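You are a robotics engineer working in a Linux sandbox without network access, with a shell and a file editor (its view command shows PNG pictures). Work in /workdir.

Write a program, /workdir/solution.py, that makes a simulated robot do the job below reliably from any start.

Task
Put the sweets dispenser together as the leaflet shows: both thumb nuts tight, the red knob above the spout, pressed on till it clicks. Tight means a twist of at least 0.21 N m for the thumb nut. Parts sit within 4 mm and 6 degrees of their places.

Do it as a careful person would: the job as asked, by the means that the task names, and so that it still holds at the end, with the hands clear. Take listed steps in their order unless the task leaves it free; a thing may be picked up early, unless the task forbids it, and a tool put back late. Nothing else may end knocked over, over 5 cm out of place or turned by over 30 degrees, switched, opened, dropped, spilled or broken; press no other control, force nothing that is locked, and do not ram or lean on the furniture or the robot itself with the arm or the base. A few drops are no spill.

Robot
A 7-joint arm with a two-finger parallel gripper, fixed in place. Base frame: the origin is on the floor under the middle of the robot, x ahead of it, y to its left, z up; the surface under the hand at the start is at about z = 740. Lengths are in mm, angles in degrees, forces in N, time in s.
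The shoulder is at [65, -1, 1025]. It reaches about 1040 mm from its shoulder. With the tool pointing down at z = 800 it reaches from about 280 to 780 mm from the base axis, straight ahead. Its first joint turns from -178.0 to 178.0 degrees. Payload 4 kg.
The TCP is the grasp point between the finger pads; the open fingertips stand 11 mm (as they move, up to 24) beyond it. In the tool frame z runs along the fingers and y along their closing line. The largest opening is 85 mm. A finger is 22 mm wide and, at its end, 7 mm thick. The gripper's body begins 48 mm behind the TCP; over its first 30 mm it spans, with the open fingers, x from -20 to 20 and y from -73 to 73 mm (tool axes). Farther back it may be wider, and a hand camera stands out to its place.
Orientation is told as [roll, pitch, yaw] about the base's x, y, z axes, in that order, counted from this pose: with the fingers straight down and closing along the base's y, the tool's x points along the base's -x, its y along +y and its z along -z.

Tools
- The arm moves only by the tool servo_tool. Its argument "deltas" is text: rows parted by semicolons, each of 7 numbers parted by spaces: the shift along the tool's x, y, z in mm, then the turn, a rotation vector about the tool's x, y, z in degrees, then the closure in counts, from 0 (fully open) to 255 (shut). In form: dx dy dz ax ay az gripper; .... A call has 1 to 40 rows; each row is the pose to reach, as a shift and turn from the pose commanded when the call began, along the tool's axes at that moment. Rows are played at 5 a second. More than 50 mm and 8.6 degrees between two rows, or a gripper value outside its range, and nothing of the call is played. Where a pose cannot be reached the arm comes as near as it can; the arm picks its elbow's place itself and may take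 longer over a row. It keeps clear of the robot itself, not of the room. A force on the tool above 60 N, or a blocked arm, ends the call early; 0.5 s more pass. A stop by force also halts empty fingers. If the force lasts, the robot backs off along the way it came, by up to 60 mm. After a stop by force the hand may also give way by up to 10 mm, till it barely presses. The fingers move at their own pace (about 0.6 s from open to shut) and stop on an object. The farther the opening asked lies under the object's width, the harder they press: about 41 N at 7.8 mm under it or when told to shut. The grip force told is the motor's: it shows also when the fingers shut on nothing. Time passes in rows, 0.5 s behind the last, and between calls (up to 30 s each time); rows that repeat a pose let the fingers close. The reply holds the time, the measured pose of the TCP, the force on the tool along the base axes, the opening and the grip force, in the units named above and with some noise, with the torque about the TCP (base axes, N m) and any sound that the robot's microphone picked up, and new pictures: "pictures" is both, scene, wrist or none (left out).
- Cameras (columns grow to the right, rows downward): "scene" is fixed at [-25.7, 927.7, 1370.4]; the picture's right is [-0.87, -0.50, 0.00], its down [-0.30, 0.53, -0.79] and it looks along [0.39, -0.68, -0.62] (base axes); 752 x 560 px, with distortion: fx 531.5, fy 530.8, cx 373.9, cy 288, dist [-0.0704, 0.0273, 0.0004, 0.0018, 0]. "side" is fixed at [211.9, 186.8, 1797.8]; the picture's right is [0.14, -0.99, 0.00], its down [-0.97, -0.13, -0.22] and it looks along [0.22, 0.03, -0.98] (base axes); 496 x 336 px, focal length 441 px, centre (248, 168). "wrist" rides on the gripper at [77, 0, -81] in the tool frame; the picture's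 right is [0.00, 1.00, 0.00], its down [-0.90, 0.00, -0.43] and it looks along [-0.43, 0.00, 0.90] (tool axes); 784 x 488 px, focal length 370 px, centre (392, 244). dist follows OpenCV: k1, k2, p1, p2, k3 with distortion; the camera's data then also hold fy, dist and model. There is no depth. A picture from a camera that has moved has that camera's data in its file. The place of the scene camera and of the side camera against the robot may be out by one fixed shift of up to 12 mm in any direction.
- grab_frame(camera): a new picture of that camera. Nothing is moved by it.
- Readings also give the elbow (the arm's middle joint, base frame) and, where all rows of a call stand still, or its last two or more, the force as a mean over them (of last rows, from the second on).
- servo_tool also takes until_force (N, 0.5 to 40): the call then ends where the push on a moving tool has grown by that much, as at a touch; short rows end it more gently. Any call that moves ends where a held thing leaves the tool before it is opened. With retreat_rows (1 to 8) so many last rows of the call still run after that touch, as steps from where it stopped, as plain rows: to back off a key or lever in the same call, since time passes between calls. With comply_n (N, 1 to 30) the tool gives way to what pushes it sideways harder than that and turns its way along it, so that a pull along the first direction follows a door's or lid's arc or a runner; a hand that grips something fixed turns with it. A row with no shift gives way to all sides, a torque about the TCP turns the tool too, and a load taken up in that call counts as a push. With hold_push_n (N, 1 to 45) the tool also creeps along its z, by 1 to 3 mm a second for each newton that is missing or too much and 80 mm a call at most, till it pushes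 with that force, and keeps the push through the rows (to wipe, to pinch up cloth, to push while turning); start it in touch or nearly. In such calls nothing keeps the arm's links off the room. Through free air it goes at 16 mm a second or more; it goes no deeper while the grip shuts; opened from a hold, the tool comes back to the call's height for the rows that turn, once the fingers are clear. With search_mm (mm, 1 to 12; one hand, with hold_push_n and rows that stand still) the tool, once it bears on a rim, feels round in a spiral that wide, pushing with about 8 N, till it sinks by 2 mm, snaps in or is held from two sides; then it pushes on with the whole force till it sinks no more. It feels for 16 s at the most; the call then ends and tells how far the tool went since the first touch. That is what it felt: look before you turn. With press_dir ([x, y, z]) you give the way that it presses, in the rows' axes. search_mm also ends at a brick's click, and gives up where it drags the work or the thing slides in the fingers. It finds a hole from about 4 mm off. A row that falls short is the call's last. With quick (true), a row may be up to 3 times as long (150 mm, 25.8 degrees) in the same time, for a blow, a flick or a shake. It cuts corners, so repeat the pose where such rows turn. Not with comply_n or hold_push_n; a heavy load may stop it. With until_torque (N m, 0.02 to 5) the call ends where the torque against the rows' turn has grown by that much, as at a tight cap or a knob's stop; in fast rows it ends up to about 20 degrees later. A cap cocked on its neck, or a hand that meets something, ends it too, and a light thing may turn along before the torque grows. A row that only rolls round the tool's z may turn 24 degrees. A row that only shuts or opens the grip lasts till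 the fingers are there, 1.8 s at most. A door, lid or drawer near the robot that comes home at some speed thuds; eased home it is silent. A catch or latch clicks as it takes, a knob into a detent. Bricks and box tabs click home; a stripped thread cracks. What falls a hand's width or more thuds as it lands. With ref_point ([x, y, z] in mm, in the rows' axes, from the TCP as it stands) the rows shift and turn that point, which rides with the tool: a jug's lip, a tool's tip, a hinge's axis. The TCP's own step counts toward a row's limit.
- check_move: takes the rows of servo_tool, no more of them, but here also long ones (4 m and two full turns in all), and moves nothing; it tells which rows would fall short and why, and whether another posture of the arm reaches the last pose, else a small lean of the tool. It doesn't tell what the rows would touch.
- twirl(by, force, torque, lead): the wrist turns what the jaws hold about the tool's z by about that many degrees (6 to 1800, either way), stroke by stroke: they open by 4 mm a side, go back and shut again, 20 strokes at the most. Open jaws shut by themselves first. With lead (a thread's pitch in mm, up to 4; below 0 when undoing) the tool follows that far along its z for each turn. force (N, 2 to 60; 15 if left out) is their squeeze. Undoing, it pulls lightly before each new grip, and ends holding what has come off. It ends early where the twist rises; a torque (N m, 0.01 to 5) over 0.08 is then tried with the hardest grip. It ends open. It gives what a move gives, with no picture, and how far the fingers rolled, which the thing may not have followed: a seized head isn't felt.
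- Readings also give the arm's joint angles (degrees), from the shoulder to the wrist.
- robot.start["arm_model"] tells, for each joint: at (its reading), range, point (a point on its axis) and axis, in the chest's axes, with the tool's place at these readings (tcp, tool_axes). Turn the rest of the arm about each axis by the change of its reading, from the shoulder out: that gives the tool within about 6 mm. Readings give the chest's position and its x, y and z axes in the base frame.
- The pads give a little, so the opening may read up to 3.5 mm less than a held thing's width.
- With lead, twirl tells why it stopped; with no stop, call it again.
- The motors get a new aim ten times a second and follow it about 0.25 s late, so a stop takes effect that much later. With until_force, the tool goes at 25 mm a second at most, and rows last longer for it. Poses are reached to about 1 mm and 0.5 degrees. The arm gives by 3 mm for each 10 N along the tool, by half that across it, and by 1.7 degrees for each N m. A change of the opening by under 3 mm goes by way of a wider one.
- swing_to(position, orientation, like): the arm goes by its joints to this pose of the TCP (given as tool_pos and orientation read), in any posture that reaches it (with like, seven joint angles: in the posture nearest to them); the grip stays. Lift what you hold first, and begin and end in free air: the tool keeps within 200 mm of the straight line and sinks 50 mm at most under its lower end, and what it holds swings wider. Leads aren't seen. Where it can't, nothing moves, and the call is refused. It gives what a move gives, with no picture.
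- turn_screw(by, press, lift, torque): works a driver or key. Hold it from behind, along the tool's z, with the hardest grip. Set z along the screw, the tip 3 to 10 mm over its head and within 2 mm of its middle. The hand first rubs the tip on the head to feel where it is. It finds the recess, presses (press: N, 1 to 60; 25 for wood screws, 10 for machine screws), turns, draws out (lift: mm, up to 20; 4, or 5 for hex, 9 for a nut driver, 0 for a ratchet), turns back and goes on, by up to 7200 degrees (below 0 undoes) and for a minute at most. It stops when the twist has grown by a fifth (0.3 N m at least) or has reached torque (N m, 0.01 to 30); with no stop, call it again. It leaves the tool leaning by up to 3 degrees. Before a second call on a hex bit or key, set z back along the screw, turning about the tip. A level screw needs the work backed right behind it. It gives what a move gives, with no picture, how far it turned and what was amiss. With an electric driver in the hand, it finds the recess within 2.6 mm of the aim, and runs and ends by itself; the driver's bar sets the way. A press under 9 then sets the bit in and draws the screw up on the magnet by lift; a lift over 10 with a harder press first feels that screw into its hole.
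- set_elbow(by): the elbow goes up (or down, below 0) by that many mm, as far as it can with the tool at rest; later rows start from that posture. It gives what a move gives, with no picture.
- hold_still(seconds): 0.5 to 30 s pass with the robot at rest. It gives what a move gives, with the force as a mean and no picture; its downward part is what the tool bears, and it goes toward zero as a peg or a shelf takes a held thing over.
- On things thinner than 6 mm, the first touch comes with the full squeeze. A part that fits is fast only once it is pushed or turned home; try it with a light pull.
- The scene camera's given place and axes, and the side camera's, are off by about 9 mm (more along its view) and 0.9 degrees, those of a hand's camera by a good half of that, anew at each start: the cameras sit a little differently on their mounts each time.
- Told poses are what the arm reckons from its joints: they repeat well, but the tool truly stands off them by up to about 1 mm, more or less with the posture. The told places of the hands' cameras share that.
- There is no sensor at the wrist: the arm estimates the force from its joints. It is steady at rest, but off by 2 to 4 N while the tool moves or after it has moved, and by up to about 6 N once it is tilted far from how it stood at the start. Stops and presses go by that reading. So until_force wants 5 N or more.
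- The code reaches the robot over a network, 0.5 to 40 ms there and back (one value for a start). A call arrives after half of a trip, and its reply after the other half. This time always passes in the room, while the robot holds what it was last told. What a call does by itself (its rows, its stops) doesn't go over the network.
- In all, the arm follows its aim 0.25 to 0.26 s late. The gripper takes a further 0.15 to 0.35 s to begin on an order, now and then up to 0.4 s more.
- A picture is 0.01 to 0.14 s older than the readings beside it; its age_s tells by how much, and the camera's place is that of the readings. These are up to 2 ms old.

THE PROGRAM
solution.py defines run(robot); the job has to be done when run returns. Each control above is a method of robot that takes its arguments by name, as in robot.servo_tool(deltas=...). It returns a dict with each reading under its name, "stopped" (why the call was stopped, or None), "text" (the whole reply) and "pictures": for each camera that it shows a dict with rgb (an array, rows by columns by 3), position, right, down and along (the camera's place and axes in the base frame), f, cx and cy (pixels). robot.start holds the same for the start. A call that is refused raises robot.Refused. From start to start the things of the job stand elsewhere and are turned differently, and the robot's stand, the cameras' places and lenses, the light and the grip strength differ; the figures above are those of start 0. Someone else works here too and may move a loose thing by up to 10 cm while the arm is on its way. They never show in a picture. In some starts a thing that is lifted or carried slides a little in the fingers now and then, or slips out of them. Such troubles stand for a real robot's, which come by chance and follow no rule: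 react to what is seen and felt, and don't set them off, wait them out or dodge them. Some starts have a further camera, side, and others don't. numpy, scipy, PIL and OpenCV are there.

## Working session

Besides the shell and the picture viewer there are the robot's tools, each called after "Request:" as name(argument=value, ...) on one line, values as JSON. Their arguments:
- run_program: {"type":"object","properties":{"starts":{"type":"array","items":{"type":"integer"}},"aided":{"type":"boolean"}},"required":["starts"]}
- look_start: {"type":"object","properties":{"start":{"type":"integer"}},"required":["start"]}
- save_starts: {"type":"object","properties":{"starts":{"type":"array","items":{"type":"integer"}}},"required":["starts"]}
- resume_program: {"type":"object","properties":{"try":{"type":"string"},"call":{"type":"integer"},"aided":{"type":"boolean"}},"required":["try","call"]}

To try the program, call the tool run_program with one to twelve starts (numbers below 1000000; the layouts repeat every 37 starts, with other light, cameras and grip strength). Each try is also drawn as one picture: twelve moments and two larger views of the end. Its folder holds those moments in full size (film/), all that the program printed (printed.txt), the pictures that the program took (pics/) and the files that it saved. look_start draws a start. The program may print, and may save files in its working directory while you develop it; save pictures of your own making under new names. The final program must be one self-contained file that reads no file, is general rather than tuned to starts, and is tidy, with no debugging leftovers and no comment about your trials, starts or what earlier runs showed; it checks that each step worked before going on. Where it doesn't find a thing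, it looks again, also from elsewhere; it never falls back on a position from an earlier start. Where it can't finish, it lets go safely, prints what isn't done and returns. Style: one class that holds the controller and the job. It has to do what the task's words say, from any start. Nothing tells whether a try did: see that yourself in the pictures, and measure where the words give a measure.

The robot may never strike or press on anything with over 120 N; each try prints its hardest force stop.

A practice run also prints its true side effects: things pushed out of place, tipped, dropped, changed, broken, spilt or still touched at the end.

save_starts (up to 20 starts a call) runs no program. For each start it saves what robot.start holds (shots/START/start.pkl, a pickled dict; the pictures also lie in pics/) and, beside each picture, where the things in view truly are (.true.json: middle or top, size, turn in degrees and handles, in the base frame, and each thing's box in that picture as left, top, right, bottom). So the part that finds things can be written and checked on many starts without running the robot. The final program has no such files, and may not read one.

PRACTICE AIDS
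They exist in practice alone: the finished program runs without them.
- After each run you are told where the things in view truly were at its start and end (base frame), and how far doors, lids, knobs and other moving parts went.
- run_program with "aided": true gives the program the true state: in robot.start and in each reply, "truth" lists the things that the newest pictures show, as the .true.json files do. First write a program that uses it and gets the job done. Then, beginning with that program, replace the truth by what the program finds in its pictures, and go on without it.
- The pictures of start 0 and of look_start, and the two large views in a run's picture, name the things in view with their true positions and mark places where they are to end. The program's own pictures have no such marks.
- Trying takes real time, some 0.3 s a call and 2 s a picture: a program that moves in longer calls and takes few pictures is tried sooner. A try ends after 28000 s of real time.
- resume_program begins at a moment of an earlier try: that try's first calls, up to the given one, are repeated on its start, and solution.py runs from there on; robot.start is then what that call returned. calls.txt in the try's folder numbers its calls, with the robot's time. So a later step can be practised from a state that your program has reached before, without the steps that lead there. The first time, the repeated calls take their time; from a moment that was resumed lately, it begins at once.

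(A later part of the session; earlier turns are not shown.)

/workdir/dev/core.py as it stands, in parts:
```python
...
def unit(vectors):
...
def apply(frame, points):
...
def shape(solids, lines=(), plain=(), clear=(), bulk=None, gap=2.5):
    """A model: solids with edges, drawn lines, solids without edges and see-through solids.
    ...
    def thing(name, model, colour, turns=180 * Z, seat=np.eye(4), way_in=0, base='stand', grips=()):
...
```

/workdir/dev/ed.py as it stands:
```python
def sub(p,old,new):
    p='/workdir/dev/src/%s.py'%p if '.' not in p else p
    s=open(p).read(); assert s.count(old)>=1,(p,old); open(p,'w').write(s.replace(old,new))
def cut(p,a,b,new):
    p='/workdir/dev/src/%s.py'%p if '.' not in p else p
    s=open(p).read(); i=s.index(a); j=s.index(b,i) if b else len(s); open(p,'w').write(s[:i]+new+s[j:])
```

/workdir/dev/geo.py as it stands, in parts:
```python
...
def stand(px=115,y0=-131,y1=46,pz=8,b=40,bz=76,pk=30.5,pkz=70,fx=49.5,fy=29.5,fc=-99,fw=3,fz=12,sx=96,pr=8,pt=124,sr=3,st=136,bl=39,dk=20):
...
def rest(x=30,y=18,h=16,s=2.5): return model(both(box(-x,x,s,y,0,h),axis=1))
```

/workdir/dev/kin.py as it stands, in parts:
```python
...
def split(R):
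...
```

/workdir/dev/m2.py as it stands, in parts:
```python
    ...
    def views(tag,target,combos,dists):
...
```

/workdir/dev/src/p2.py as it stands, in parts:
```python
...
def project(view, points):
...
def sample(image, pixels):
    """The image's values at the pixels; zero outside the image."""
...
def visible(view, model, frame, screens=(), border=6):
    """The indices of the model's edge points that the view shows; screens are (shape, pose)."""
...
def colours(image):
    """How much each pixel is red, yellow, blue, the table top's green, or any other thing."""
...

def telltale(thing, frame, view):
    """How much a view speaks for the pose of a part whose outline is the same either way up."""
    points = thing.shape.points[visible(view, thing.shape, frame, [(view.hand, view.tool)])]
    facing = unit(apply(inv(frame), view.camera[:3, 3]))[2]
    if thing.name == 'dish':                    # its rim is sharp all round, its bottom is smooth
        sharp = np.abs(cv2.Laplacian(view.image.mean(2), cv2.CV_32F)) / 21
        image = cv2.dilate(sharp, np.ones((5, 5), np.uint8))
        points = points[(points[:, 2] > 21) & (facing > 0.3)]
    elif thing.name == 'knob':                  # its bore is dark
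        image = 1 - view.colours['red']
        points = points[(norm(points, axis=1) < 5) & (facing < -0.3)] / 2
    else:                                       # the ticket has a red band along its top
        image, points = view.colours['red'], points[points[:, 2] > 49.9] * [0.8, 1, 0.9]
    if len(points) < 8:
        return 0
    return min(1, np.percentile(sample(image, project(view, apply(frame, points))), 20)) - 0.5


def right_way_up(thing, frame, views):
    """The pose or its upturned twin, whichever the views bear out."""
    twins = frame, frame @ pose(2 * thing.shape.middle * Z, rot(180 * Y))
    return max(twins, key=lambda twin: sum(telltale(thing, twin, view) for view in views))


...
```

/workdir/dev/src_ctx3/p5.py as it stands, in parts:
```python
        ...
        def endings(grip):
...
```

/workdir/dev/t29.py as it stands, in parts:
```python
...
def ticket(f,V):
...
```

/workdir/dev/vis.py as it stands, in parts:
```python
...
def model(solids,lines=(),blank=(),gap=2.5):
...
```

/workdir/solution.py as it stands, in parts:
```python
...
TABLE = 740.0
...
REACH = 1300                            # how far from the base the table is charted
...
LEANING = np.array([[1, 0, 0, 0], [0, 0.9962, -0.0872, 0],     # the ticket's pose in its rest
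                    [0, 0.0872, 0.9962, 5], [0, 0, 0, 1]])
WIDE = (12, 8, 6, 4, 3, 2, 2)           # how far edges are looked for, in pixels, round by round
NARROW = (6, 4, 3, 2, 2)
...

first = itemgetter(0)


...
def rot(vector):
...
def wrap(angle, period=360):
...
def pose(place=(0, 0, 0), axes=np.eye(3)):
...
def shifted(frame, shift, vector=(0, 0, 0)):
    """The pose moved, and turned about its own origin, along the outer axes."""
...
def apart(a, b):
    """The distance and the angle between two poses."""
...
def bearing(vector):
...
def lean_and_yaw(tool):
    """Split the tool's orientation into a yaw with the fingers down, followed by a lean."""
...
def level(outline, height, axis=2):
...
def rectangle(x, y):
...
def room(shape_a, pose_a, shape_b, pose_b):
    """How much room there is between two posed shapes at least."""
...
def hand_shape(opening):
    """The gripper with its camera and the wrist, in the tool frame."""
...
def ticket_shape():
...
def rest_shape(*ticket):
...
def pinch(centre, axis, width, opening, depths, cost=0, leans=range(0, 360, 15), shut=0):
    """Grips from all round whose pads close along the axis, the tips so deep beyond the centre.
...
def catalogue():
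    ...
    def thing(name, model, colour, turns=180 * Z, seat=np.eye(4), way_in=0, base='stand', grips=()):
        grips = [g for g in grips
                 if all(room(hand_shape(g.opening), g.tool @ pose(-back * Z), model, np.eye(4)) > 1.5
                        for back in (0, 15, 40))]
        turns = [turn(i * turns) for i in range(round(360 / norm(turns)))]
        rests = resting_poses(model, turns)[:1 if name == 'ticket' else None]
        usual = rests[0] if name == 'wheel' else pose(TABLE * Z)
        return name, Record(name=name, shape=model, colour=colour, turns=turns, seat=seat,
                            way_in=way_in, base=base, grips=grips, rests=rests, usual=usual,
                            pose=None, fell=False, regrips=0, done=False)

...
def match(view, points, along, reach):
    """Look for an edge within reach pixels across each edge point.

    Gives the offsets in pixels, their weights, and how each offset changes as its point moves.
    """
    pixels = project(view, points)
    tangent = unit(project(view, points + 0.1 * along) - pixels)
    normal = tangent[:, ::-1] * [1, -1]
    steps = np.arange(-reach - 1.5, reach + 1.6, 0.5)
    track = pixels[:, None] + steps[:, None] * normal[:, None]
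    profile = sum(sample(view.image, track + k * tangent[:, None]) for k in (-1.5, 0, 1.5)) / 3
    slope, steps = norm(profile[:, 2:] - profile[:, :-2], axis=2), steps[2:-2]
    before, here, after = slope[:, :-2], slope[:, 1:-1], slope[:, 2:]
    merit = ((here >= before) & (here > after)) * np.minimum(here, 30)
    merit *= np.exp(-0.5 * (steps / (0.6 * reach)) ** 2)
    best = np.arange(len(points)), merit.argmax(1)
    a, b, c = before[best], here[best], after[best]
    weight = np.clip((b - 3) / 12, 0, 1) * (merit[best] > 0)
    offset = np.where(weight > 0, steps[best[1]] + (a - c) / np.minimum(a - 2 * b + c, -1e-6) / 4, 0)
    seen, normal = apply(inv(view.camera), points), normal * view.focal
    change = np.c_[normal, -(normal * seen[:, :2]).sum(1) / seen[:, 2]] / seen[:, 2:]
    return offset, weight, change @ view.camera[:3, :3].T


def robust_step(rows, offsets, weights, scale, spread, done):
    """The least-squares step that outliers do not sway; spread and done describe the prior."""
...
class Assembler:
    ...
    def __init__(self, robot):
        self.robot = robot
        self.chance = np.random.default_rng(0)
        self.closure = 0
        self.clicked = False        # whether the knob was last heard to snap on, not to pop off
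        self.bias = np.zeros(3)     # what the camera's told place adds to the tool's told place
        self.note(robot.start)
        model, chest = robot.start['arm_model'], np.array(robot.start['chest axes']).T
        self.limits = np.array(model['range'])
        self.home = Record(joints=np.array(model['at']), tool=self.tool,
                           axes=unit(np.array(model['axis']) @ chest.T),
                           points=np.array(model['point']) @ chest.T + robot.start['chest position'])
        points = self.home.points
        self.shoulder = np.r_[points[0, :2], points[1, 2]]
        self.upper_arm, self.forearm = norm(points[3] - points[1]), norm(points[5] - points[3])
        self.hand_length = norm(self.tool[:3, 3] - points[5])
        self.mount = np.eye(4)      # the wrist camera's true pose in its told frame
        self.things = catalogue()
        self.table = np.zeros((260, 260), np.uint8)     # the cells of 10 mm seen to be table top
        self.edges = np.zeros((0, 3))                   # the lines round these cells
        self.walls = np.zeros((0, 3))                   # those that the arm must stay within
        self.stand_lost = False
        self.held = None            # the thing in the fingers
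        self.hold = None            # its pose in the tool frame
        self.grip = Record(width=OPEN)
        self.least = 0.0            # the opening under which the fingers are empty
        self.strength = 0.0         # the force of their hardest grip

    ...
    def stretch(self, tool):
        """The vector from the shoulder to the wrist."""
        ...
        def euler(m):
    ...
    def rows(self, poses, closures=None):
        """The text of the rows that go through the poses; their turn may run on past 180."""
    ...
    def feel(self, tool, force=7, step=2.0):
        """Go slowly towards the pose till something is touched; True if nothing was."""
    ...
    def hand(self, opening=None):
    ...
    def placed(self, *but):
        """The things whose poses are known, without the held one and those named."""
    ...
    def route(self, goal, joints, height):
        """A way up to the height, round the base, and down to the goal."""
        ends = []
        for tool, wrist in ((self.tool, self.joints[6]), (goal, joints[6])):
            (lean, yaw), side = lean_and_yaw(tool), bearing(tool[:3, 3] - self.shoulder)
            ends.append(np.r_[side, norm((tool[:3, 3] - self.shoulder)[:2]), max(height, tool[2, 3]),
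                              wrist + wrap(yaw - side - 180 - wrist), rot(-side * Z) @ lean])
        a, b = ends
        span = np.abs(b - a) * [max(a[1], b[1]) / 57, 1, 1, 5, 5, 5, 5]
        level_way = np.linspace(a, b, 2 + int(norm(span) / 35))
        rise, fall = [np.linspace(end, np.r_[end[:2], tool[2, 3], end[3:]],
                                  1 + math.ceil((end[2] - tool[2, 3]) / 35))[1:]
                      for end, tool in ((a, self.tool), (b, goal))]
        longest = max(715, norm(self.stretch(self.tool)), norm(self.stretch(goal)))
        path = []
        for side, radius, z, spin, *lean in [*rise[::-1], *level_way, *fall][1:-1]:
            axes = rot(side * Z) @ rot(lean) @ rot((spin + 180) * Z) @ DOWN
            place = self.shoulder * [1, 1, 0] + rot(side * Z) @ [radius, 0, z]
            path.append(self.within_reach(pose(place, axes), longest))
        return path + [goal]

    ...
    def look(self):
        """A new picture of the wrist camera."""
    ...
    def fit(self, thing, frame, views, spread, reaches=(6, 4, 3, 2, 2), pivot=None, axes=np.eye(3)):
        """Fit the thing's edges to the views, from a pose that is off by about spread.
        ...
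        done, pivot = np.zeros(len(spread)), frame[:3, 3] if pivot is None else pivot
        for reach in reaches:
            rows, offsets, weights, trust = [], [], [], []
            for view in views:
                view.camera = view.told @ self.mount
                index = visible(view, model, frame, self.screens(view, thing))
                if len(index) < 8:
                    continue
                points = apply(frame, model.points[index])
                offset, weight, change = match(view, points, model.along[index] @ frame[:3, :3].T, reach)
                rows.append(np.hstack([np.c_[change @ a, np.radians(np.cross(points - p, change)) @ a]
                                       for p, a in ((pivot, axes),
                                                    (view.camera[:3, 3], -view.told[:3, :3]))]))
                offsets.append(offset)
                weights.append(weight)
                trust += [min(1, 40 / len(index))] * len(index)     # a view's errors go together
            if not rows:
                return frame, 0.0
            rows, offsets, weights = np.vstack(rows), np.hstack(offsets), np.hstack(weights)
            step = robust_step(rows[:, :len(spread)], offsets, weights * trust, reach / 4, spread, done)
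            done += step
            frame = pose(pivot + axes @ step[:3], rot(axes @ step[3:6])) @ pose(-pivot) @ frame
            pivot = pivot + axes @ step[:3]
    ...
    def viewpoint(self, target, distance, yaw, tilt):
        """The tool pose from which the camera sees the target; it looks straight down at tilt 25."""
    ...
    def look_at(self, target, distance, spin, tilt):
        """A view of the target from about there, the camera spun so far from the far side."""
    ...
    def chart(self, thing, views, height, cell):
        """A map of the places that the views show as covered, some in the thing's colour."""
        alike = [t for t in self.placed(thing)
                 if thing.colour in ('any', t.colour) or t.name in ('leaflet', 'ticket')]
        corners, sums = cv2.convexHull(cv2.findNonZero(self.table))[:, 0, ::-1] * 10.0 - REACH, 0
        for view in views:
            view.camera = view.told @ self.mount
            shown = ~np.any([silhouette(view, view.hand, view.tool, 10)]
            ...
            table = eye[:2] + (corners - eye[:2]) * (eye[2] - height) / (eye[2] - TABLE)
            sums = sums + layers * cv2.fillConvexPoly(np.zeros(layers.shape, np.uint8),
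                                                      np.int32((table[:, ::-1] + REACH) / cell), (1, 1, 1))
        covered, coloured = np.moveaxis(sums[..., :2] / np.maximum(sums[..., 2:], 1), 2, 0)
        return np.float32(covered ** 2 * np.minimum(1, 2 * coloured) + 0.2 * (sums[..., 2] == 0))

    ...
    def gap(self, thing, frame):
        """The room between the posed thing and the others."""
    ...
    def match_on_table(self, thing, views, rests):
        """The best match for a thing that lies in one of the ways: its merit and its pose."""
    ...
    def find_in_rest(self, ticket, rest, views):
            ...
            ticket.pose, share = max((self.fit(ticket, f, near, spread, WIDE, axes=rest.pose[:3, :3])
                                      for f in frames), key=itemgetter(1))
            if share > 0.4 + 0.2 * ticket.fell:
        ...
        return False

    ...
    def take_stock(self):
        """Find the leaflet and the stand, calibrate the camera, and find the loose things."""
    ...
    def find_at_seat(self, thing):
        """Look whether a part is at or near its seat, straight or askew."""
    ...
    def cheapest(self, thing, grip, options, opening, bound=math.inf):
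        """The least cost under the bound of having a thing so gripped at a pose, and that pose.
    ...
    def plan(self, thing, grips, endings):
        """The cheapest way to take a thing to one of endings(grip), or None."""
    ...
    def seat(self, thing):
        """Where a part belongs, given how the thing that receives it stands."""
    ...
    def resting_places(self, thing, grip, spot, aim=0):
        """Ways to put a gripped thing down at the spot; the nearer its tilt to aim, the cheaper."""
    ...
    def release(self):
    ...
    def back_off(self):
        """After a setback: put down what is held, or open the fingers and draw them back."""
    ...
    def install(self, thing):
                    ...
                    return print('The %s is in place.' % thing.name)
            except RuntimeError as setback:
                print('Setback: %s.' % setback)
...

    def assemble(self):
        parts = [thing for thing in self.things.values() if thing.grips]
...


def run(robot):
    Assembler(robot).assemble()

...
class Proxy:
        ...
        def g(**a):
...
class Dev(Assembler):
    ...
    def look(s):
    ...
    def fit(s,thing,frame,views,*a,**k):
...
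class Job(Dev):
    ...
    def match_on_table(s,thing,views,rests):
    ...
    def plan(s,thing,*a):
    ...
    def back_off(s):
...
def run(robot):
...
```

View /workdir/dev/m.png

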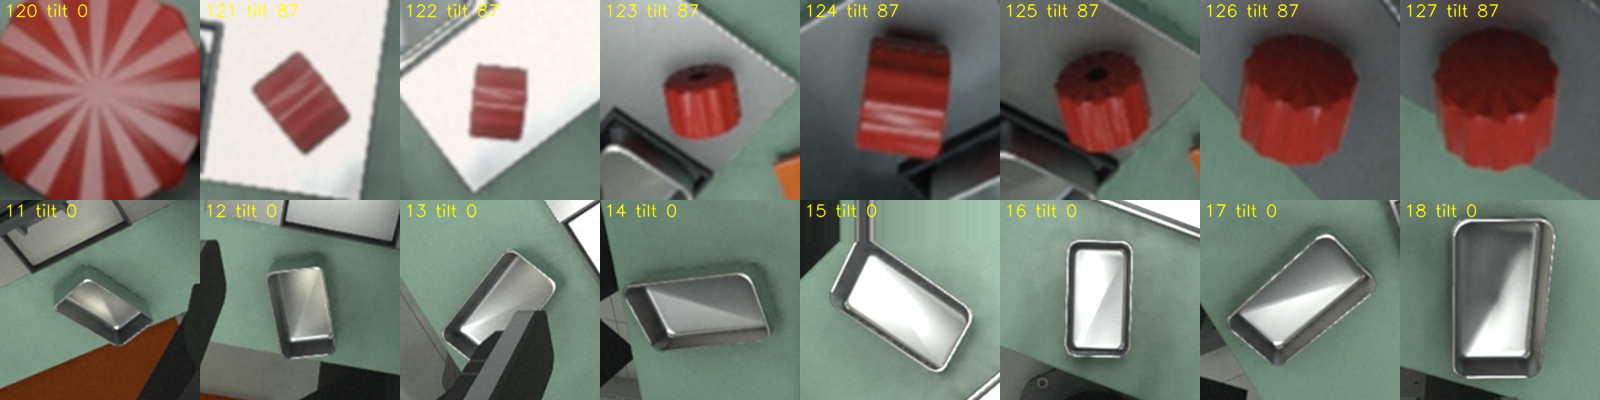

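```bash
cd /workdir/dev; cat > e.py <<'EOF'
from ed import *
cut('p2','def telltale','def right_way_up','''def telltale(thing, frame, view):
    """How much a view speaks for the pose of a part whose outline is the same either way up."""
    points = thing.shape.points[visible(view, thing.shape, frame, [(view.hand, view.tool)])]
    facing = unit(apply(inv(frame), view.camera[:3, 3]))[2]
    if thing.name == 'dish':                    # its rim is sharp all round, its bottom is smooth
        image = np.abs(cv2.Laplacian(view.image.mean(2), cv2.CV_32F)) / 21
        points = points[(points[:, 2] > 21) & (facing > 0.3)]
    elif thing.name == 'knob':                  # its bore is dark
        image = 1 - view.colours['red']
        points = points[(norm(points, axis=1) < 5) & (facing < -0.3)] / 4
    else:                                       # the ticket has a red band along its top
        image, points = view.colours['red'], points[points[:, 2] > 49.9] * [0.8, 1, 0.9]
    if len(points) < 8:
        return 0
    values = sample(cv2.dilate(image, np.ones((5, 5), np.uint8)), project(view, apply(frame, points)))
    return min(1, np.percentile(values, 20)) - 0.5


''')
EOF
python3 e.py; python3 build.py; OMP_NUM_THREADS=1 python3 t30.py knob > o1.txt & OMP_NUM_THREADS=1 python3 t30.py ticket > o2.txt; wait; cat o1.txt; echo; awk '{print $7,$8,$9}' o2.txt | tr '\n' ';'
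```

```text
043_start26 124 true 0 found 2 0.00 -3.50 
/043_start8 95 true 0 found 0 0.00 -3.00 
/048_start5 181 true 0 found 2 0.00 -3.50 
/048_start6 141 true 0 found 1 0.00 -2.50 
053_start18 108 true 0 found 1 0.00 -3.50 
053_start18 118 true 0 found 2 0.00 -3.50 
053_start18 127 true 87 found 88 0.00 -0.50 
053_start27 113 true 87 found 85 0.00 -0.50 
053_start27 123 true 0 found 2 0.00 -3.50 
053_start27 133 true 90 found 91 0.50 -0.50 
053_start27 143 true 0 found 2 0.00 -3.50 
053_start33 159 true 0 found 2 0.00 -3.50 
/053_start7 153 true 0 found 2 0.00 -3.50 
/053_start7 162 true 180 found 2 0.00 2.50 FLIP
/053_start7 213 true 90 found 88 1.00 -0.50 

2.50 -2.50 ;2.33 -2.50 ;-0.19 -3.50 ;3.09 -3.50 ;3.10 -3.50 ;3.48 -3.50 ;2.53 -3.00 ;3.40 -3.50 ;3.21 -3.50 ;2.67 -3.00 ;2.57 -3.50 ;3.02 -3.50 ;2.95 -3.50 ;1.48 -3.00 ;1.93 -3.50 ;1.63 -3.50 ;1.68 -3.50 ;0.99 -3.50 ;2.79 -3.50 ;3.17 -3.50 ;3.27 -3.50 ;3.09 -3.50 ;2.27 -3.00 ;3.12 -3.50 ;2.78 -3.50 ;3.10 -3.50 ;2.99 -3.00 ;2.82 -3.50 ;3.11 -3.50 ;3.17 -3.50 ;
```

```bash
cd /workdir/dev; python3 build.py final; awk 'length>100{print FILENAME":"FNR": "length}' src/p*.py | wc -l; awk 'length>100{print FILENAME":"FNR": "$0}' src/p*.py; python3 -m pyflakes ../solution.py 2>&1 | head; python3 -m pycodestyle --max-line-length=100 ../solution.py 2>&1 | head -3
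```

```text
44
src/p1.py:35: SURVEYS = ((600, 25), (500, 10), (700, 30), (600, 15))  # radii and tilts for looking along the table
src/p1.py:273:                  lines=[level(rectangle(20, 20), 70), level(rectangle(113.2, 86.8) - [0, 43.8], 10.2)],
src/p1b.py:43:     return min((apart(a @ spin @ middle, b @ middle) for spin in thing.turns), key=lambda gap: gap[1])
src/p1b.py:54:                  if all(room(hand_shape(g.opening), g.tool @ pose(-back * Z), model, np.eye(4)) > 1.5
src/p1b.py:68:         thing('rest with ticket', rest_shape(apply(LEANING, ticket_shape().solids[0])), 'any', 360 * Z),
src/p1b.py:88:               grips=pinch(50 * Z, X, 13.4, 34, (10, 5, 0)) + pinch(50 * Z, Y, 23.8, 40, (10, 5, 0), 30)
src/p2.py:50:     offset = np.where(weight > 0, steps[best[1]] + (a - c) / np.minimum(a - 2 * b + c, -1e-6) / 4, 0)
src/p2.py:60:         weighted = rows.T * weights / (1 + ((offsets - rows @ step) / scale) ** 2) / (2 * scale) ** 2
src/p2.py:88:     top = np.uint8((sure > np.maximum(150, 0.15 * np.bincount(patches.ravel())))[patches] & (patches > 0))
src/p2.py:103:     return cv2.warpPerspective(image, lens @ inv(view.camera)[:3] @ grid, (int(2 * REACH / cell),) * 2,
src/p2.py:156:     values = sample(cv2.dilate(image, np.ones((5, 5), np.uint8)), project(view, apply(frame, points)))
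src/p3.py:16:                            points=np.array(model['point']) @ chest.T + robot.start['chest position'])
src/p3.py:58:         up, rise = unit(Z - ahead * ahead[2]), math.acos((a * a + length ** 2 - b * b) / (2 * a * length))
src/p3.py:71:         wrist = euler(np.stack([np.cross(hinge, fore), hinge, fore], 1) @ tool[:3, :3] @ rot(180 * Z))
src/p3.py:81:             joints = wrap(joints + np.degrees(rates @ np.linalg.solve(damped, error[..., None]))[..., 0])
src/p3.py:84:                 + 0.3 * np.abs(joints[:, 4]) + 0.2 * np.abs(joints[:, 2]) + 0.05 * np.abs(joints[:, 6]))
src/p3.py:93:         span = [math.sqrt(max(length ** 2 - stretch[2] ** 2, 200 ** 2)) for length in (260, longest)]
src/p3.py:120:         """Note a move's reply, and see that what was held is still there; True if it ran to its end."""
src/p3.py:212:             ends.append(np.r_[side, norm((tool[:3, 3] - self.shoulder)[:2]), max(height, tool[2, 3]),
src/p3.py:229:         """Whether the poses keep the margin; less will do near ends, (pose, room), that have less."""
src/p3.py:237:         tops = [apply(t.pose, t.shape.rim)[:, 2].max() for t in self.placed() if t.grips and not t.done]
src/p4.py:12:         return Record(told=told, camera=told @ self.mount, image=image, tool=self.tool, hand=self.hand(),
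src/p4.py:39:                 offset, weight, change = match(view, points, model.along[index] @ frame[:3, :3].T, reach)
src/p4.py:40:                 rows.append(np.hstack([np.c_[change @ a, np.radians(np.cross(points - p, change)) @ a]
src/p4.py:49:             step = robust_step(rows[:, :len(spread)], offsets, weights * trust, reach / 4, spread, done)
src/p4.py:59:         """The tool pose from which the camera sees the target; it looks straight down at tilt 25."""
src/p4.py:76:         for spin, tilt in ((-130, 0), (-90, 20), (-45, -5), (0, 10), (45, 25), (90, -10), (130, 10)):
src/p4.py:82:             stand.pose, share = self.fit(stand, stand.pose, views[:count], spread[:6 * min(count, 2)],
src/p4b.py:22:         views, spots = [], {side: rot(side * Z) @ [radius, 0, TABLE] for side in range(-120, 125, 4)}
src/p4b.py:24:             tools = {side: self.viewpoint(spot, 540, side + 180, tilt) for side, spot in spots.items()
src/p4b.py:48:                                                       np.int32((table[:, ::-1] + REACH) / cell), (1, 1, 1))
src/p4b.py:64:         frame, share = self.fit(thing, frame, views, spread, reaches, apply(frame, thing.shape.middle))
src/p4b.py:69:         """The best match about the pose for a thing that leans on another: its merit and its pose."""
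src/p4b.py:114:         """The ticket leans in the slot of its rest; till it has been out, they are looked for as one."""
src/p4b.py:118:             merit, rest.pose = self.match_on_table(self.things['rest with ticket'], views, [rest.usual])
src/p4b.py:123:             ticket.pose, share = max((self.fit(ticket, f, near, spread, WIDE, axes=rest.pose[:3, :3])
src/p4b.py:162:         return [view for spin in (-135, -45, 45, 135) for view in self.look_at(target, 190, spin, -15)]
src/p4b.py:189:         if thing.fell and norm((thing.pose - self.seat(thing))[:2, 3]) < 50 and self.find_at_seat(thing):
src/p5.py:39:                 more, goal = self.cheapest(thing, grip, endings(grip), grip.width + 8, best.cost - cost)
src/p5.py:94:         frame, share = self.fit(thing, thing.pose, [self.look()], [spread, spread, 0, 0, 0, yaw], reaches)
src/p5.py:125:         """Find how the held thing sits in the fingers: it may have slid down or swung between them."""
src/p5.py:131:             frame, share = self.fit(thing, shifted(view.tool @ self.hold, -drop * axes[:, 2]), [view],
src/p5.py:149:             other, more = self.fit(stand, stand.pose @ pose(shift), views, [3, 3, 0, 0, 0, 1], WIDE[1:])
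src/p6.py:101:         plan = self.plan(thing, thing.grips, lambda grip: self.resting_places(thing, grip, spot, aim))
python3.13: No module named pyflakes
python3.13: No module named pycodestyle
```

```bash
cd /workdir/runs; ls | sed 's/_.*//' | sort | uniq -c | tail -16 | tr '\n' ' '; echo; for f in 04[0-8]*/log.txt; do awk -v f=$f '/== mark/{m=$3} /slipped/{s=1} /TRUTH moved/{print f, m, (s?"(after a slip)":""), $0} /is in place/{s=0}' $f; done | grep -v "after a slip" | cut -c1-150
```

```text
      1 038       1 039       1 040       1 041       1 042      10 043       1 044       1 045       1 046      10 047       6 048       4 049       1 050       4 051       4 052       4 053 
043_start25/log.txt knob471    TRUTH moved knob [550.0, 275.0, 752.0] -118.0 0 66
043_start4/log.txt baffle556    TRUTH moved baffle [435.0, 171.0, 770.0] -76.0 0 70
043_start8/log.txt lid554    TRUTH moved lid [612.0, 264.0, 754.0] 44.0 0 76
047_start19/log.txt knob357    TRUTH moved knob [673.0, -387.0, 752.0] -172.0 0 81
047_start29/log.txt housing93    TRUTH moved housing [398.0, 571.0, 766.0] -143.0 0 65
047_start30/log.txt     TRUTH moved leaflet [630.0, 607.0, 873.0] -43.0 0 21
048_start6/log.txt dish51    TRUTH moved dish [669.0, 81.0, 751.0] -10.0 0 50
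```

```bash
cat /workdir/runs/049_start1000/printed.txt; ls /workdir/runs/049_start1000; du -sh /workdir/runs; df -h /workdir | tail -1
```

```text
The dish is in place.
The housing is in place.
The wheel is in place.
The hopper is in place.
The left nut is in place.
The right nut is in place.
Setback: the knob slipped out of the fingers.
The knob is in place.
The baffle is in place.
The lid is in place.
The ticket is in place.
calls.txt
film
film.png
pics
printed.txt
solution.py
16G	/workdir/runs
/dev/vda        252G   18G   64G  22% /
```

```bash
cd /workdir/dev; cat > e.py <<'EOF'
from ed import *
sub('p1',"SURVEYS = ((600, 25), (500, 10), (700, 30), (600, 15))  # radii and tilts for looking along the table",
         "SURVEYS = ((600, 25), (500, 10), (700, 30), (600, 15))  # radii and tilts of looks along the table")
sub('p1',"""                 lines=[level(rectangle(20, 20), 70), level(rectangle(113.2, 86.8) - [0, 43.8], 10.2)],
""","""                 lines=[level(rectangle(20, 20), 70),
                        level(rectangle(113.2, 86.8) - [0, 43.8], 10.2)],
""")
sub('p1b',"""    return min((apart(a @ spin @ middle, b @ middle) for spin in thing.turns), key=lambda gap: gap[1])
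""","""    return min((apart(a @ spin @ middle, b @ middle) for spin in thing.turns), key=second)
""")
sub('p1',"first = itemgetter(0)\n","first, second = itemgetter(0), itemgetter(1)\n")
sub('p4b',"key=itemgetter(1)","key=second")
sub('p1b',"""        grips = [g for g in grips
                 if all(room(hand_shape(g.opening), g.tool @ pose(-back * Z), model, np.eye(4)) > 1.5
                        for back in (0, 15, 40))]
""","""        grips = [g for g in grips
                 if all(room(hand_shape(g.opening), g.tool @ pose(-back * Z), model, pose()) > 1.5
                        for back in (0, 15, 40))]
""")
sub('p1b',"""        thing('rest with ticket', rest_shape(apply(LEANING, ticket_shape().solids[0])), 'any', 360 * Z),
""","""        thing('rest with ticket', rest_shape(apply(LEANING, *ticket_shape().solids)), 'any',
              360 * Z),
""")
sub('p1b',"""              grips=pinch(50 * Z, X, 13.4, 34, (10, 5, 0)) + pinch(50 * Z, Y, 23.8, 40, (10, 5, 0), 30)
              + pinch(8 * Z, Y, 49, 68, (5, 0), 80)
""","""              grips=pinch(50 * Z, X, 13.4, 34, (10, 5, 0))
              + pinch(50 * Z, Y, 23.8, 40, (10, 5, 0), 30) + pinch(8 * Z, Y, 49, 68, (5, 0), 80)
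""")
sub('p2',"""    offset = np.where(weight > 0, steps[best[1]] + (a - c) / np.minimum(a - 2 * b + c, -1e-6) / 4, 0)
""","""    peak = steps[best[1]] + (a - c) / np.minimum(a - 2 * b + c, -1e-6) / 4
""")
sub('p2',"    return offset, weight, change @ view.camera[:3, :3].T","    return np.where(weight > 0, peak, 0), weight, change @ view.camera[:3, :3].T")
sub('p2',"""        weighted = rows.T * weights / (1 + ((offsets - rows @ step) / scale) ** 2) / (2 * scale) ** 2
""","""        weighted = rows.T * weights / (scale ** 2 + (offsets - rows @ step) ** 2) / 4
""")
sub('p2',"""    top = np.uint8((sure > np.maximum(150, 0.15 * np.bincount(patches.ravel())))[patches] & (patches > 0))
""","""    enough = np.maximum(150, 0.15 * np.bincount(patches.ravel()))
    top = np.uint8((sure > enough)[patches] & (patches > 0))
""")
sub('p2',"""    return cv2.warpPerspective(image, lens @ inv(view.camera)[:3] @ grid, (int(2 * REACH / cell),) * 2,
                               flags=cv2.INTER_NEAREST | cv2.WARP_INVERSE_MAP)
""","""    size = int(2 * REACH / cell)
    return cv2.warpPerspective(image, lens @ inv(view.camera)[:3] @ grid, (size, size),
                               flags=cv2.INTER_NEAREST | cv2.WARP_INVERSE_MAP)
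""")
sub('p2',"""    values = sample(cv2.dilate(image, np.ones((5, 5), np.uint8)), project(view, apply(frame, points)))
    return min(1, np.percentile(values, 20)) - 0.5
""","""    image = cv2.dilate(image, np.ones((5, 5), np.uint8))
    return min(1, np.percentile(sample(image, project(view, apply(frame, points))), 20)) - 0.5
""")
sub('p3',"""        self.home = Record(joints=np.array(model['at']), tool=self.tool,
                           axes=unit(np.array(model['axis']) @ chest.T),
                           points=np.array(model['point']) @ chest.T + robot.start['chest position'])
        points = self.home.points
""","""        points = np.array(model['point']) @ chest.T + robot.start['chest position']
        self.home = Record(joints=np.array(model['at']), tool=self.tool, points=points,
                           axes=unit(np.array(model['axis']) @ chest.T))
""")
sub('p3',"""        up, rise = unit(Z - ahead * ahead[2]), math.acos((a * a + length ** 2 - b * b) / (2 * a * length))
""","""        up = unit(Z - ahead * ahead[2])
        rise = math.acos((a * a + length ** 2 - b * b) / (2 * a * length))
""")
sub('p3',"""        wrist = euler(np.stack([np.cross(hinge, fore), hinge, fore], 1) @ tool[:3, :3] @ rot(180 * Z))
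""","""        wrist = euler(np.stack([np.cross(hinge, fore), hinge, fore], 1)
                      @ tool[:3, :3] @ rot(180 * Z))
""")
sub('p3',"""            joints = wrap(joints + np.degrees(rates @ np.linalg.solve(damped, error[..., None]))[..., 0])
""","""            change = rates @ np.linalg.solve(damped, error[..., None])
            joints = wrap(joints + np.degrees(change[..., 0]))
""")
sub('p3',"""                + 0.3 * np.abs(joints[:, 4]) + 0.2 * np.abs(joints[:, 2]) + 0.05 * np.abs(joints[:, 6]))
""","""                + np.abs(joints) @ [0, 0, 0.2, 0, 0.3, 0, 0.05])
""")
sub('p3',"""        span = [math.sqrt(max(length ** 2 - stretch[2] ** 2, 200 ** 2)) for length in (260, longest)]
""","""        span = np.sqrt(np.maximum(np.square([260, longest]) - stretch[2] ** 2, 200 ** 2))
""")
sub('p3',"Note a move's reply, and see that what was held is still there; True if it ran to its end.","Note a move's reply, and see that nothing has slipped out; True if it ran to its end.")
sub('p3',"""            (lean, yaw), side = lean_and_yaw(tool), bearing(tool[:3, 3] - self.shoulder)
            ends.append(np.r_[side, norm((tool[:3, 3] - self.shoulder)[:2]), max(height, tool[2, 3]),
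""","""            flat = (tool[:3, 3] - self.shoulder)[:2]
            (lean, yaw), side = lean_and_yaw(tool), bearing(flat)
            ends.append(np.r_[side, norm(flat), max(height, tool[2, 3]),
""")
sub('p3',"Whether the poses keep the margin; less will do near ends, (pose, room), that have less.","Whether the poses keep the margin; near ends, (pose, room), that lack it, less will do.")
sub('p3',"""        tops = [apply(t.pose, t.shape.rim)[:, 2].max() for t in self.placed() if t.grips and not t.done]
""","""        tops = [apply(t.pose, t.shape.rim)[:, 2].max()
                for t in self.placed() if t.grips and not t.done]
""")
sub('p4',"""        return Record(told=told, camera=told @ self.mount, image=image, tool=self.tool, hand=self.hand(),
                      focal=np.array([picture['f'], picture.get('fy', picture['f'])]),
""","""        return Record(told=told, camera=told @ self.mount, tool=self.tool, hand=self.hand(),
                      image=image, focal=np.array([picture['f'], picture.get('fy', picture['f'])]),
""")
sub('p4',"""                points = apply(frame, model.points[index])
                offset, weight, change = match(view, points, model.along[index] @ frame[:3, :3].T, reach)
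                rows.append(np.hstack([np.c_[change @ a, np.radians(np.cross(points - p, change)) @ a]
                                       for p, a in ((pivot, axes),
                                                    (view.camera[:3, 3], -view.told[:3, :3]))]))
""","""                points = apply(frame, model.points[index])
                along = model.along[index] @ frame[:3, :3].T
                offset, weight, rate = match(view, points, along, reach)
                rows.append(np.hstack([np.c_[rate @ a, np.radians(np.cross(points - p, rate)) @ a]
                                       for p, a in ((pivot, axes),
                                                    (view.camera[:3, 3], -view.told[:3, :3]))]))
""")
sub('p4',"""            step = robust_step(rows[:, :len(spread)], offsets, weights * trust, reach / 4, spread, done)
""","""            step = robust_step(rows[:, :len(spread)], offsets, weights * trust, reach / 4,
                               spread, done)
""")
sub('p4',"The tool pose from which the camera sees the target; it looks straight down at tilt 25.","The tool pose from which the camera sees the target, at tilt 25 from straight above.")
sub('p4',"""        for spin, tilt in ((-130, 0), (-90, 20), (-45, -5), (0, 10), (45, 25), (90, -10), (130, 10)):
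""","""        for spin, tilt in zip((-130, -90, -45, 0, 45, 90, 130), (0, 20, -5, 10, 25, -10, 10)):
""")
sub('p4',"""            stand.pose, share = self.fit(stand, stand.pose, views[:count], spread[:6 * min(count, 2)],
                                         (16, 12, 8, 6, 4, 3, 2, 2))
""","""            stand.pose, share = self.fit(stand, stand.pose, views[:count],
                                         spread[:6 * min(count, 2)], (16, *WIDE))
""")
sub('p4b',"""        views, spots = [], {side: rot(side * Z) @ [radius, 0, TABLE] for side in range(-120, 125, 4)}
        while True:
            tools = {side: self.viewpoint(spot, 540, side + 180, tilt) for side, spot in spots.items()
""","""        views = []
        spots = {side: rot(side * Z) @ [radius, 0, TABLE] for side in range(-120, 125, 4)}
        while True:
            tools = {side: self.viewpoint(spot, 540, side + 180, tilt)
                     for side, spot in spots.items()
""")
sub('p4b',"""            sums = sums + layers * cv2.fillConvexPoly(np.zeros(layers.shape, np.uint8),
                                                      np.int32((table[:, ::-1] + REACH) / cell), (1, 1, 1))
""","""            table = np.int32((table[:, ::-1] + REACH) / cell)
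            sums += layers * cv2.fillConvexPoly(np.zeros(layers.shape, np.uint8), table, (1, 1, 1))
""")
sub('p4b',"""        frame, share = self.fit(thing, frame, views, spread, reaches, apply(frame, thing.shape.middle))
""","""        pivot = apply(frame, thing.shape.middle)
        frame, share = self.fit(thing, frame, views, spread, reaches, pivot)
""")
sub('p4b',"The best match about the pose for a thing that leans on another: its merit and its pose.","The best match near the pose for a thing that leans on another: its merit and pose.")
sub('p4b',"The ticket leans in the slot of its rest; till it has been out, they are looked for as one.","The ticket leans in the slot of its rest; till it has been out, they are sought as one.")
sub('p4b',"""            merit, rest.pose = self.match_on_table(self.things['rest with ticket'], views, [rest.usual])
""","""            both = self.things['rest with ticket']
            merit, rest.pose = self.match_on_table(both, views, [rest.usual])
""")
sub('p4b',"""            ticket.pose, share = max((self.fit(ticket, f, near, spread, WIDE, axes=rest.pose[:3, :3])
                                      for f in frames), key=second)
""","""            fits = [self.fit(ticket, f, near, spread, WIDE, axes=rest.pose[:3, :3]) for f in frames]
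            ticket.pose, share = max(fits, key=second)
""")
sub('p4b',"""        return [view for spin in (-135, -45, 45, 135) for view in self.look_at(target, 190, spin, -15)]
""","""        return [view for spin in (-135, -45, 45, 135)
                for view in self.look_at(target, 190, spin, -15)]
""")
sub('p4b',"""        if thing.fell and norm((thing.pose - self.seat(thing))[:2, 3]) < 50 and self.find_at_seat(thing):
""","""        near_seat = norm((thing.pose - self.seat(thing))[:2, 3]) < 50
        if thing.fell and near_seat and self.find_at_seat(thing):
""")
sub('p5',"""                more, goal = self.cheapest(thing, grip, endings(grip), grip.width + 8, best.cost - cost)
""","""                more, goal = self.cheapest(thing, grip, endings(grip), grip.width + 8,
                                           best.cost - cost)
""")
sub('p5',"""        frame, share = self.fit(thing, thing.pose, [self.look()], [spread, spread, 0, 0, 0, yaw], reaches)
""","""        frame, share = self.fit(thing, thing.pose, [self.look()], [spread, spread, 0, 0, 0, yaw],
                                reaches)
""")
sub('p5',"Find how the held thing sits in the fingers: it may have slid down or swung between them.","Find how the held thing sits in the fingers: it may have slid down or swung round.")
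sub('p5',"""            frame, share = self.fit(thing, shifted(view.tool @ self.hold, -drop * axes[:, 2]), [view],
                                    [0.5, 0.5, 1, 0.6, 1.5, 0.6], NARROW, pivot, axes)
""","""            frame, share = self.fit(thing, shifted(view.tool @ self.hold, -drop * axes[:, 2]),
                                    [view], [0.5, 0.5, 1, 0.6, 1.5, 0.6], NARROW, pivot, axes)
""")
sub('p5',"""            other, more = self.fit(stand, stand.pose @ pose(shift), views, [3, 3, 0, 0, 0, 1], WIDE[1:])
""","""            other, more = self.fit(stand, stand.pose @ pose(shift), views, [3, 3, 0, 0, 0, 1],
                                   WIDE[1:])
""")
sub('p6',"""        plan = self.plan(thing, thing.grips, lambda grip: self.resting_places(thing, grip, spot, aim))
""","""        plan = self.plan(thing, thing.grips,
                         lambda grip: self.resting_places(thing, grip, spot, aim))
""")
sub('p6',"            except RuntimeError as setback:","            except (RuntimeError, self.robot.Refused) as setback:")
cut('p6',"    def assemble(self):","def run(robot)",'''    def let_go(self):
        """Put down what is still held, if need be on whatever is right under it."""
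        with suppress(RuntimeError, self.robot.Refused):
            self.back_off()
        if self.held:
            self.feel(shifted(self.tool, (TABLE - self.tool[2, 3]) * Z), 6, 4)
            self.release()

    def assemble(self):
        """Do the job, tell what could not be done, and leave the hand clear of everything."""
        parts = [thing for thing in self.things.values() if thing.grips]
        try:
            self.take_stock()
            for thing in parts:
                self.install(thing)
            print('The dispenser is put together.')
        except (RuntimeError, LookupError, self.robot.Refused) as reason:
            print('Stopped, as %s. Not in place: %s.'
                  % (reason, ', '.join(thing.name for thing in parts if not thing.done)))
            with suppress(RuntimeError, self.robot.Refused):
                self.let_go()
        with suppress(RuntimeError, self.robot.Refused):
            self.rise(1120)


''')
# blank lines between the sections
for p,pre in (('p3','\n'),('p4','\n')):
    f='/workdir/dev/src/%s.py'%p; s=open(f).read(); open(f,'w').write(pre+s)
EOF
python3 e.py; python3 build.py final; awk 'length>100{print FILENAME":"FNR": "$0}' src/p*.py; python3 - <<'EOF'
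import re,ast
s=open('/workdir/solution.py').read(); ast.parse(s)
L=s.split('\n'); print(len(L))
for i,l in enumerate(L):
    if re.match(r'(def |class |@|# -----)',l):
        k=0
        while L[i-1-k]=='' : k+=1
        if k!=2 and not L[i-1].startswith('@') and not (k==1 and L[i-2].startswith('# ---')): print(i+1,k,l)
    if re.match(r'    (def |# -----)',l):
        k=0
        while L[i-1-k]=='' : k+=1
        if k!=1: print(i+1,k,l)
    if l.rstrip()!=l: print('trailing',i+1)
# unused names
t=ast.parse(s); names=[n.name for n in ast.walk(t) if isinstance(n,ast.FunctionDef)]
print([n for n in names if len(re.findall(r'\b%s\b'%n,s))<2])
print([n for n in re.findall(r'^([A-Z]+) =',s,re.M) if len(re.findall(r'\b%s\b'%n,s))<2])
EOF
```

```text
src/p3.py:233:         """Whether the poses keep the margin; near ends, (pose, room), that lack it, less will do."""
src/p4b.py:117:         """The ticket leans in the slot of its rest; till it has been out, they are sought as one."""
1676
395 0     def thing(name, model, colour, turns=180 * Z, seat=np.eye(4), way_in=0, base='stand', grips=()):
444 1 # ---------------------------------------------------------------- pictures
937 2     # ------------------------------------------------------------ seeing
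['__init__']
[]
```

```bash
cd /workdir/dev; grep -c "def let_go" src/p6.py; grep -c "def telltale" src/p2.py; awk 'length>100{print FILENAME":"FNR": "$0}' src/p*.py; for p in p2 p3 p4; do echo "== $p head"; head -3 src/$p.py | cat -A | cut -c1-60; done; echo "== p3 tail"; tail -2 src/p3.py | cat -A | cut -c1-60; wc -l ../solution.py; grep -c "class Drop" ../solution.py
```

```text
1
1
src/p3.py:233:         """Whether the poses keep the margin; near ends, (pose, room), that lack it, less will do."""
src/p4b.py:117:         """The ticket leans in the slot of its rest; till it has been out, they are sought as one."""
== p2 head
$
# ----------------------------------------------------------
$
== p3 head
$
$
class Assembler:$
== p4 head
$
    # ------------------------------------------------------
$
== p3 tail
        return self.check(reply)$
$
1675 ../solution.py
0
```

```bash
cd /workdir/dev; cat > e.py <<'EOF'
from ed import *
sub('p3','"""Whether the poses keep the margin; near ends, (pose, room), that lack it, less will do."""','"""Whether the poses keep the margin; less will do near tight ends, each (pose, room)."""')
sub('p4b','"""The ticket leans in the slot of its rest; till it has been out, they are sought as one."""','"""The ticket leans in its rest; till it has been out, the two are looked for as one."""')
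f='src/p2.py'; s=open(f).read(); open(f,'w').write('\n'+s)
f='src/p3.py'; s=open(f).read(); open(f,'w').write(s.rstrip('\n')+'\n')
sub('p1b',"    def thing(name, model, colour, turns=180 * Z, seat=np.eye(4), way_in=0, base='stand', grips=()):","    def thing(name, model, colour, turns=180 * Z, seat=pose(), way_in=0, base='stand', grips=()):")
EOF
python3 e.py; awk 'length>100{print FILENAME":"FNR": "$0}' src/p*.py
sed -i "s/^PLAN=.*/PLAN=[('dish',3),('housing',0),('wheel',0),('hopper',3),('knob',3)]/" m14.py; python3 build.py m14.py; tail -8 ../solution.py | head -2; cp -r src src_ctx9; python3 -c "import ast;ast.parse(open('/workdir/solution.py').read())"
```

```text
                    break
PLAN=[('dish',3),('housing',0),('wheel',0),('hopper',3),('knob',3)]
```

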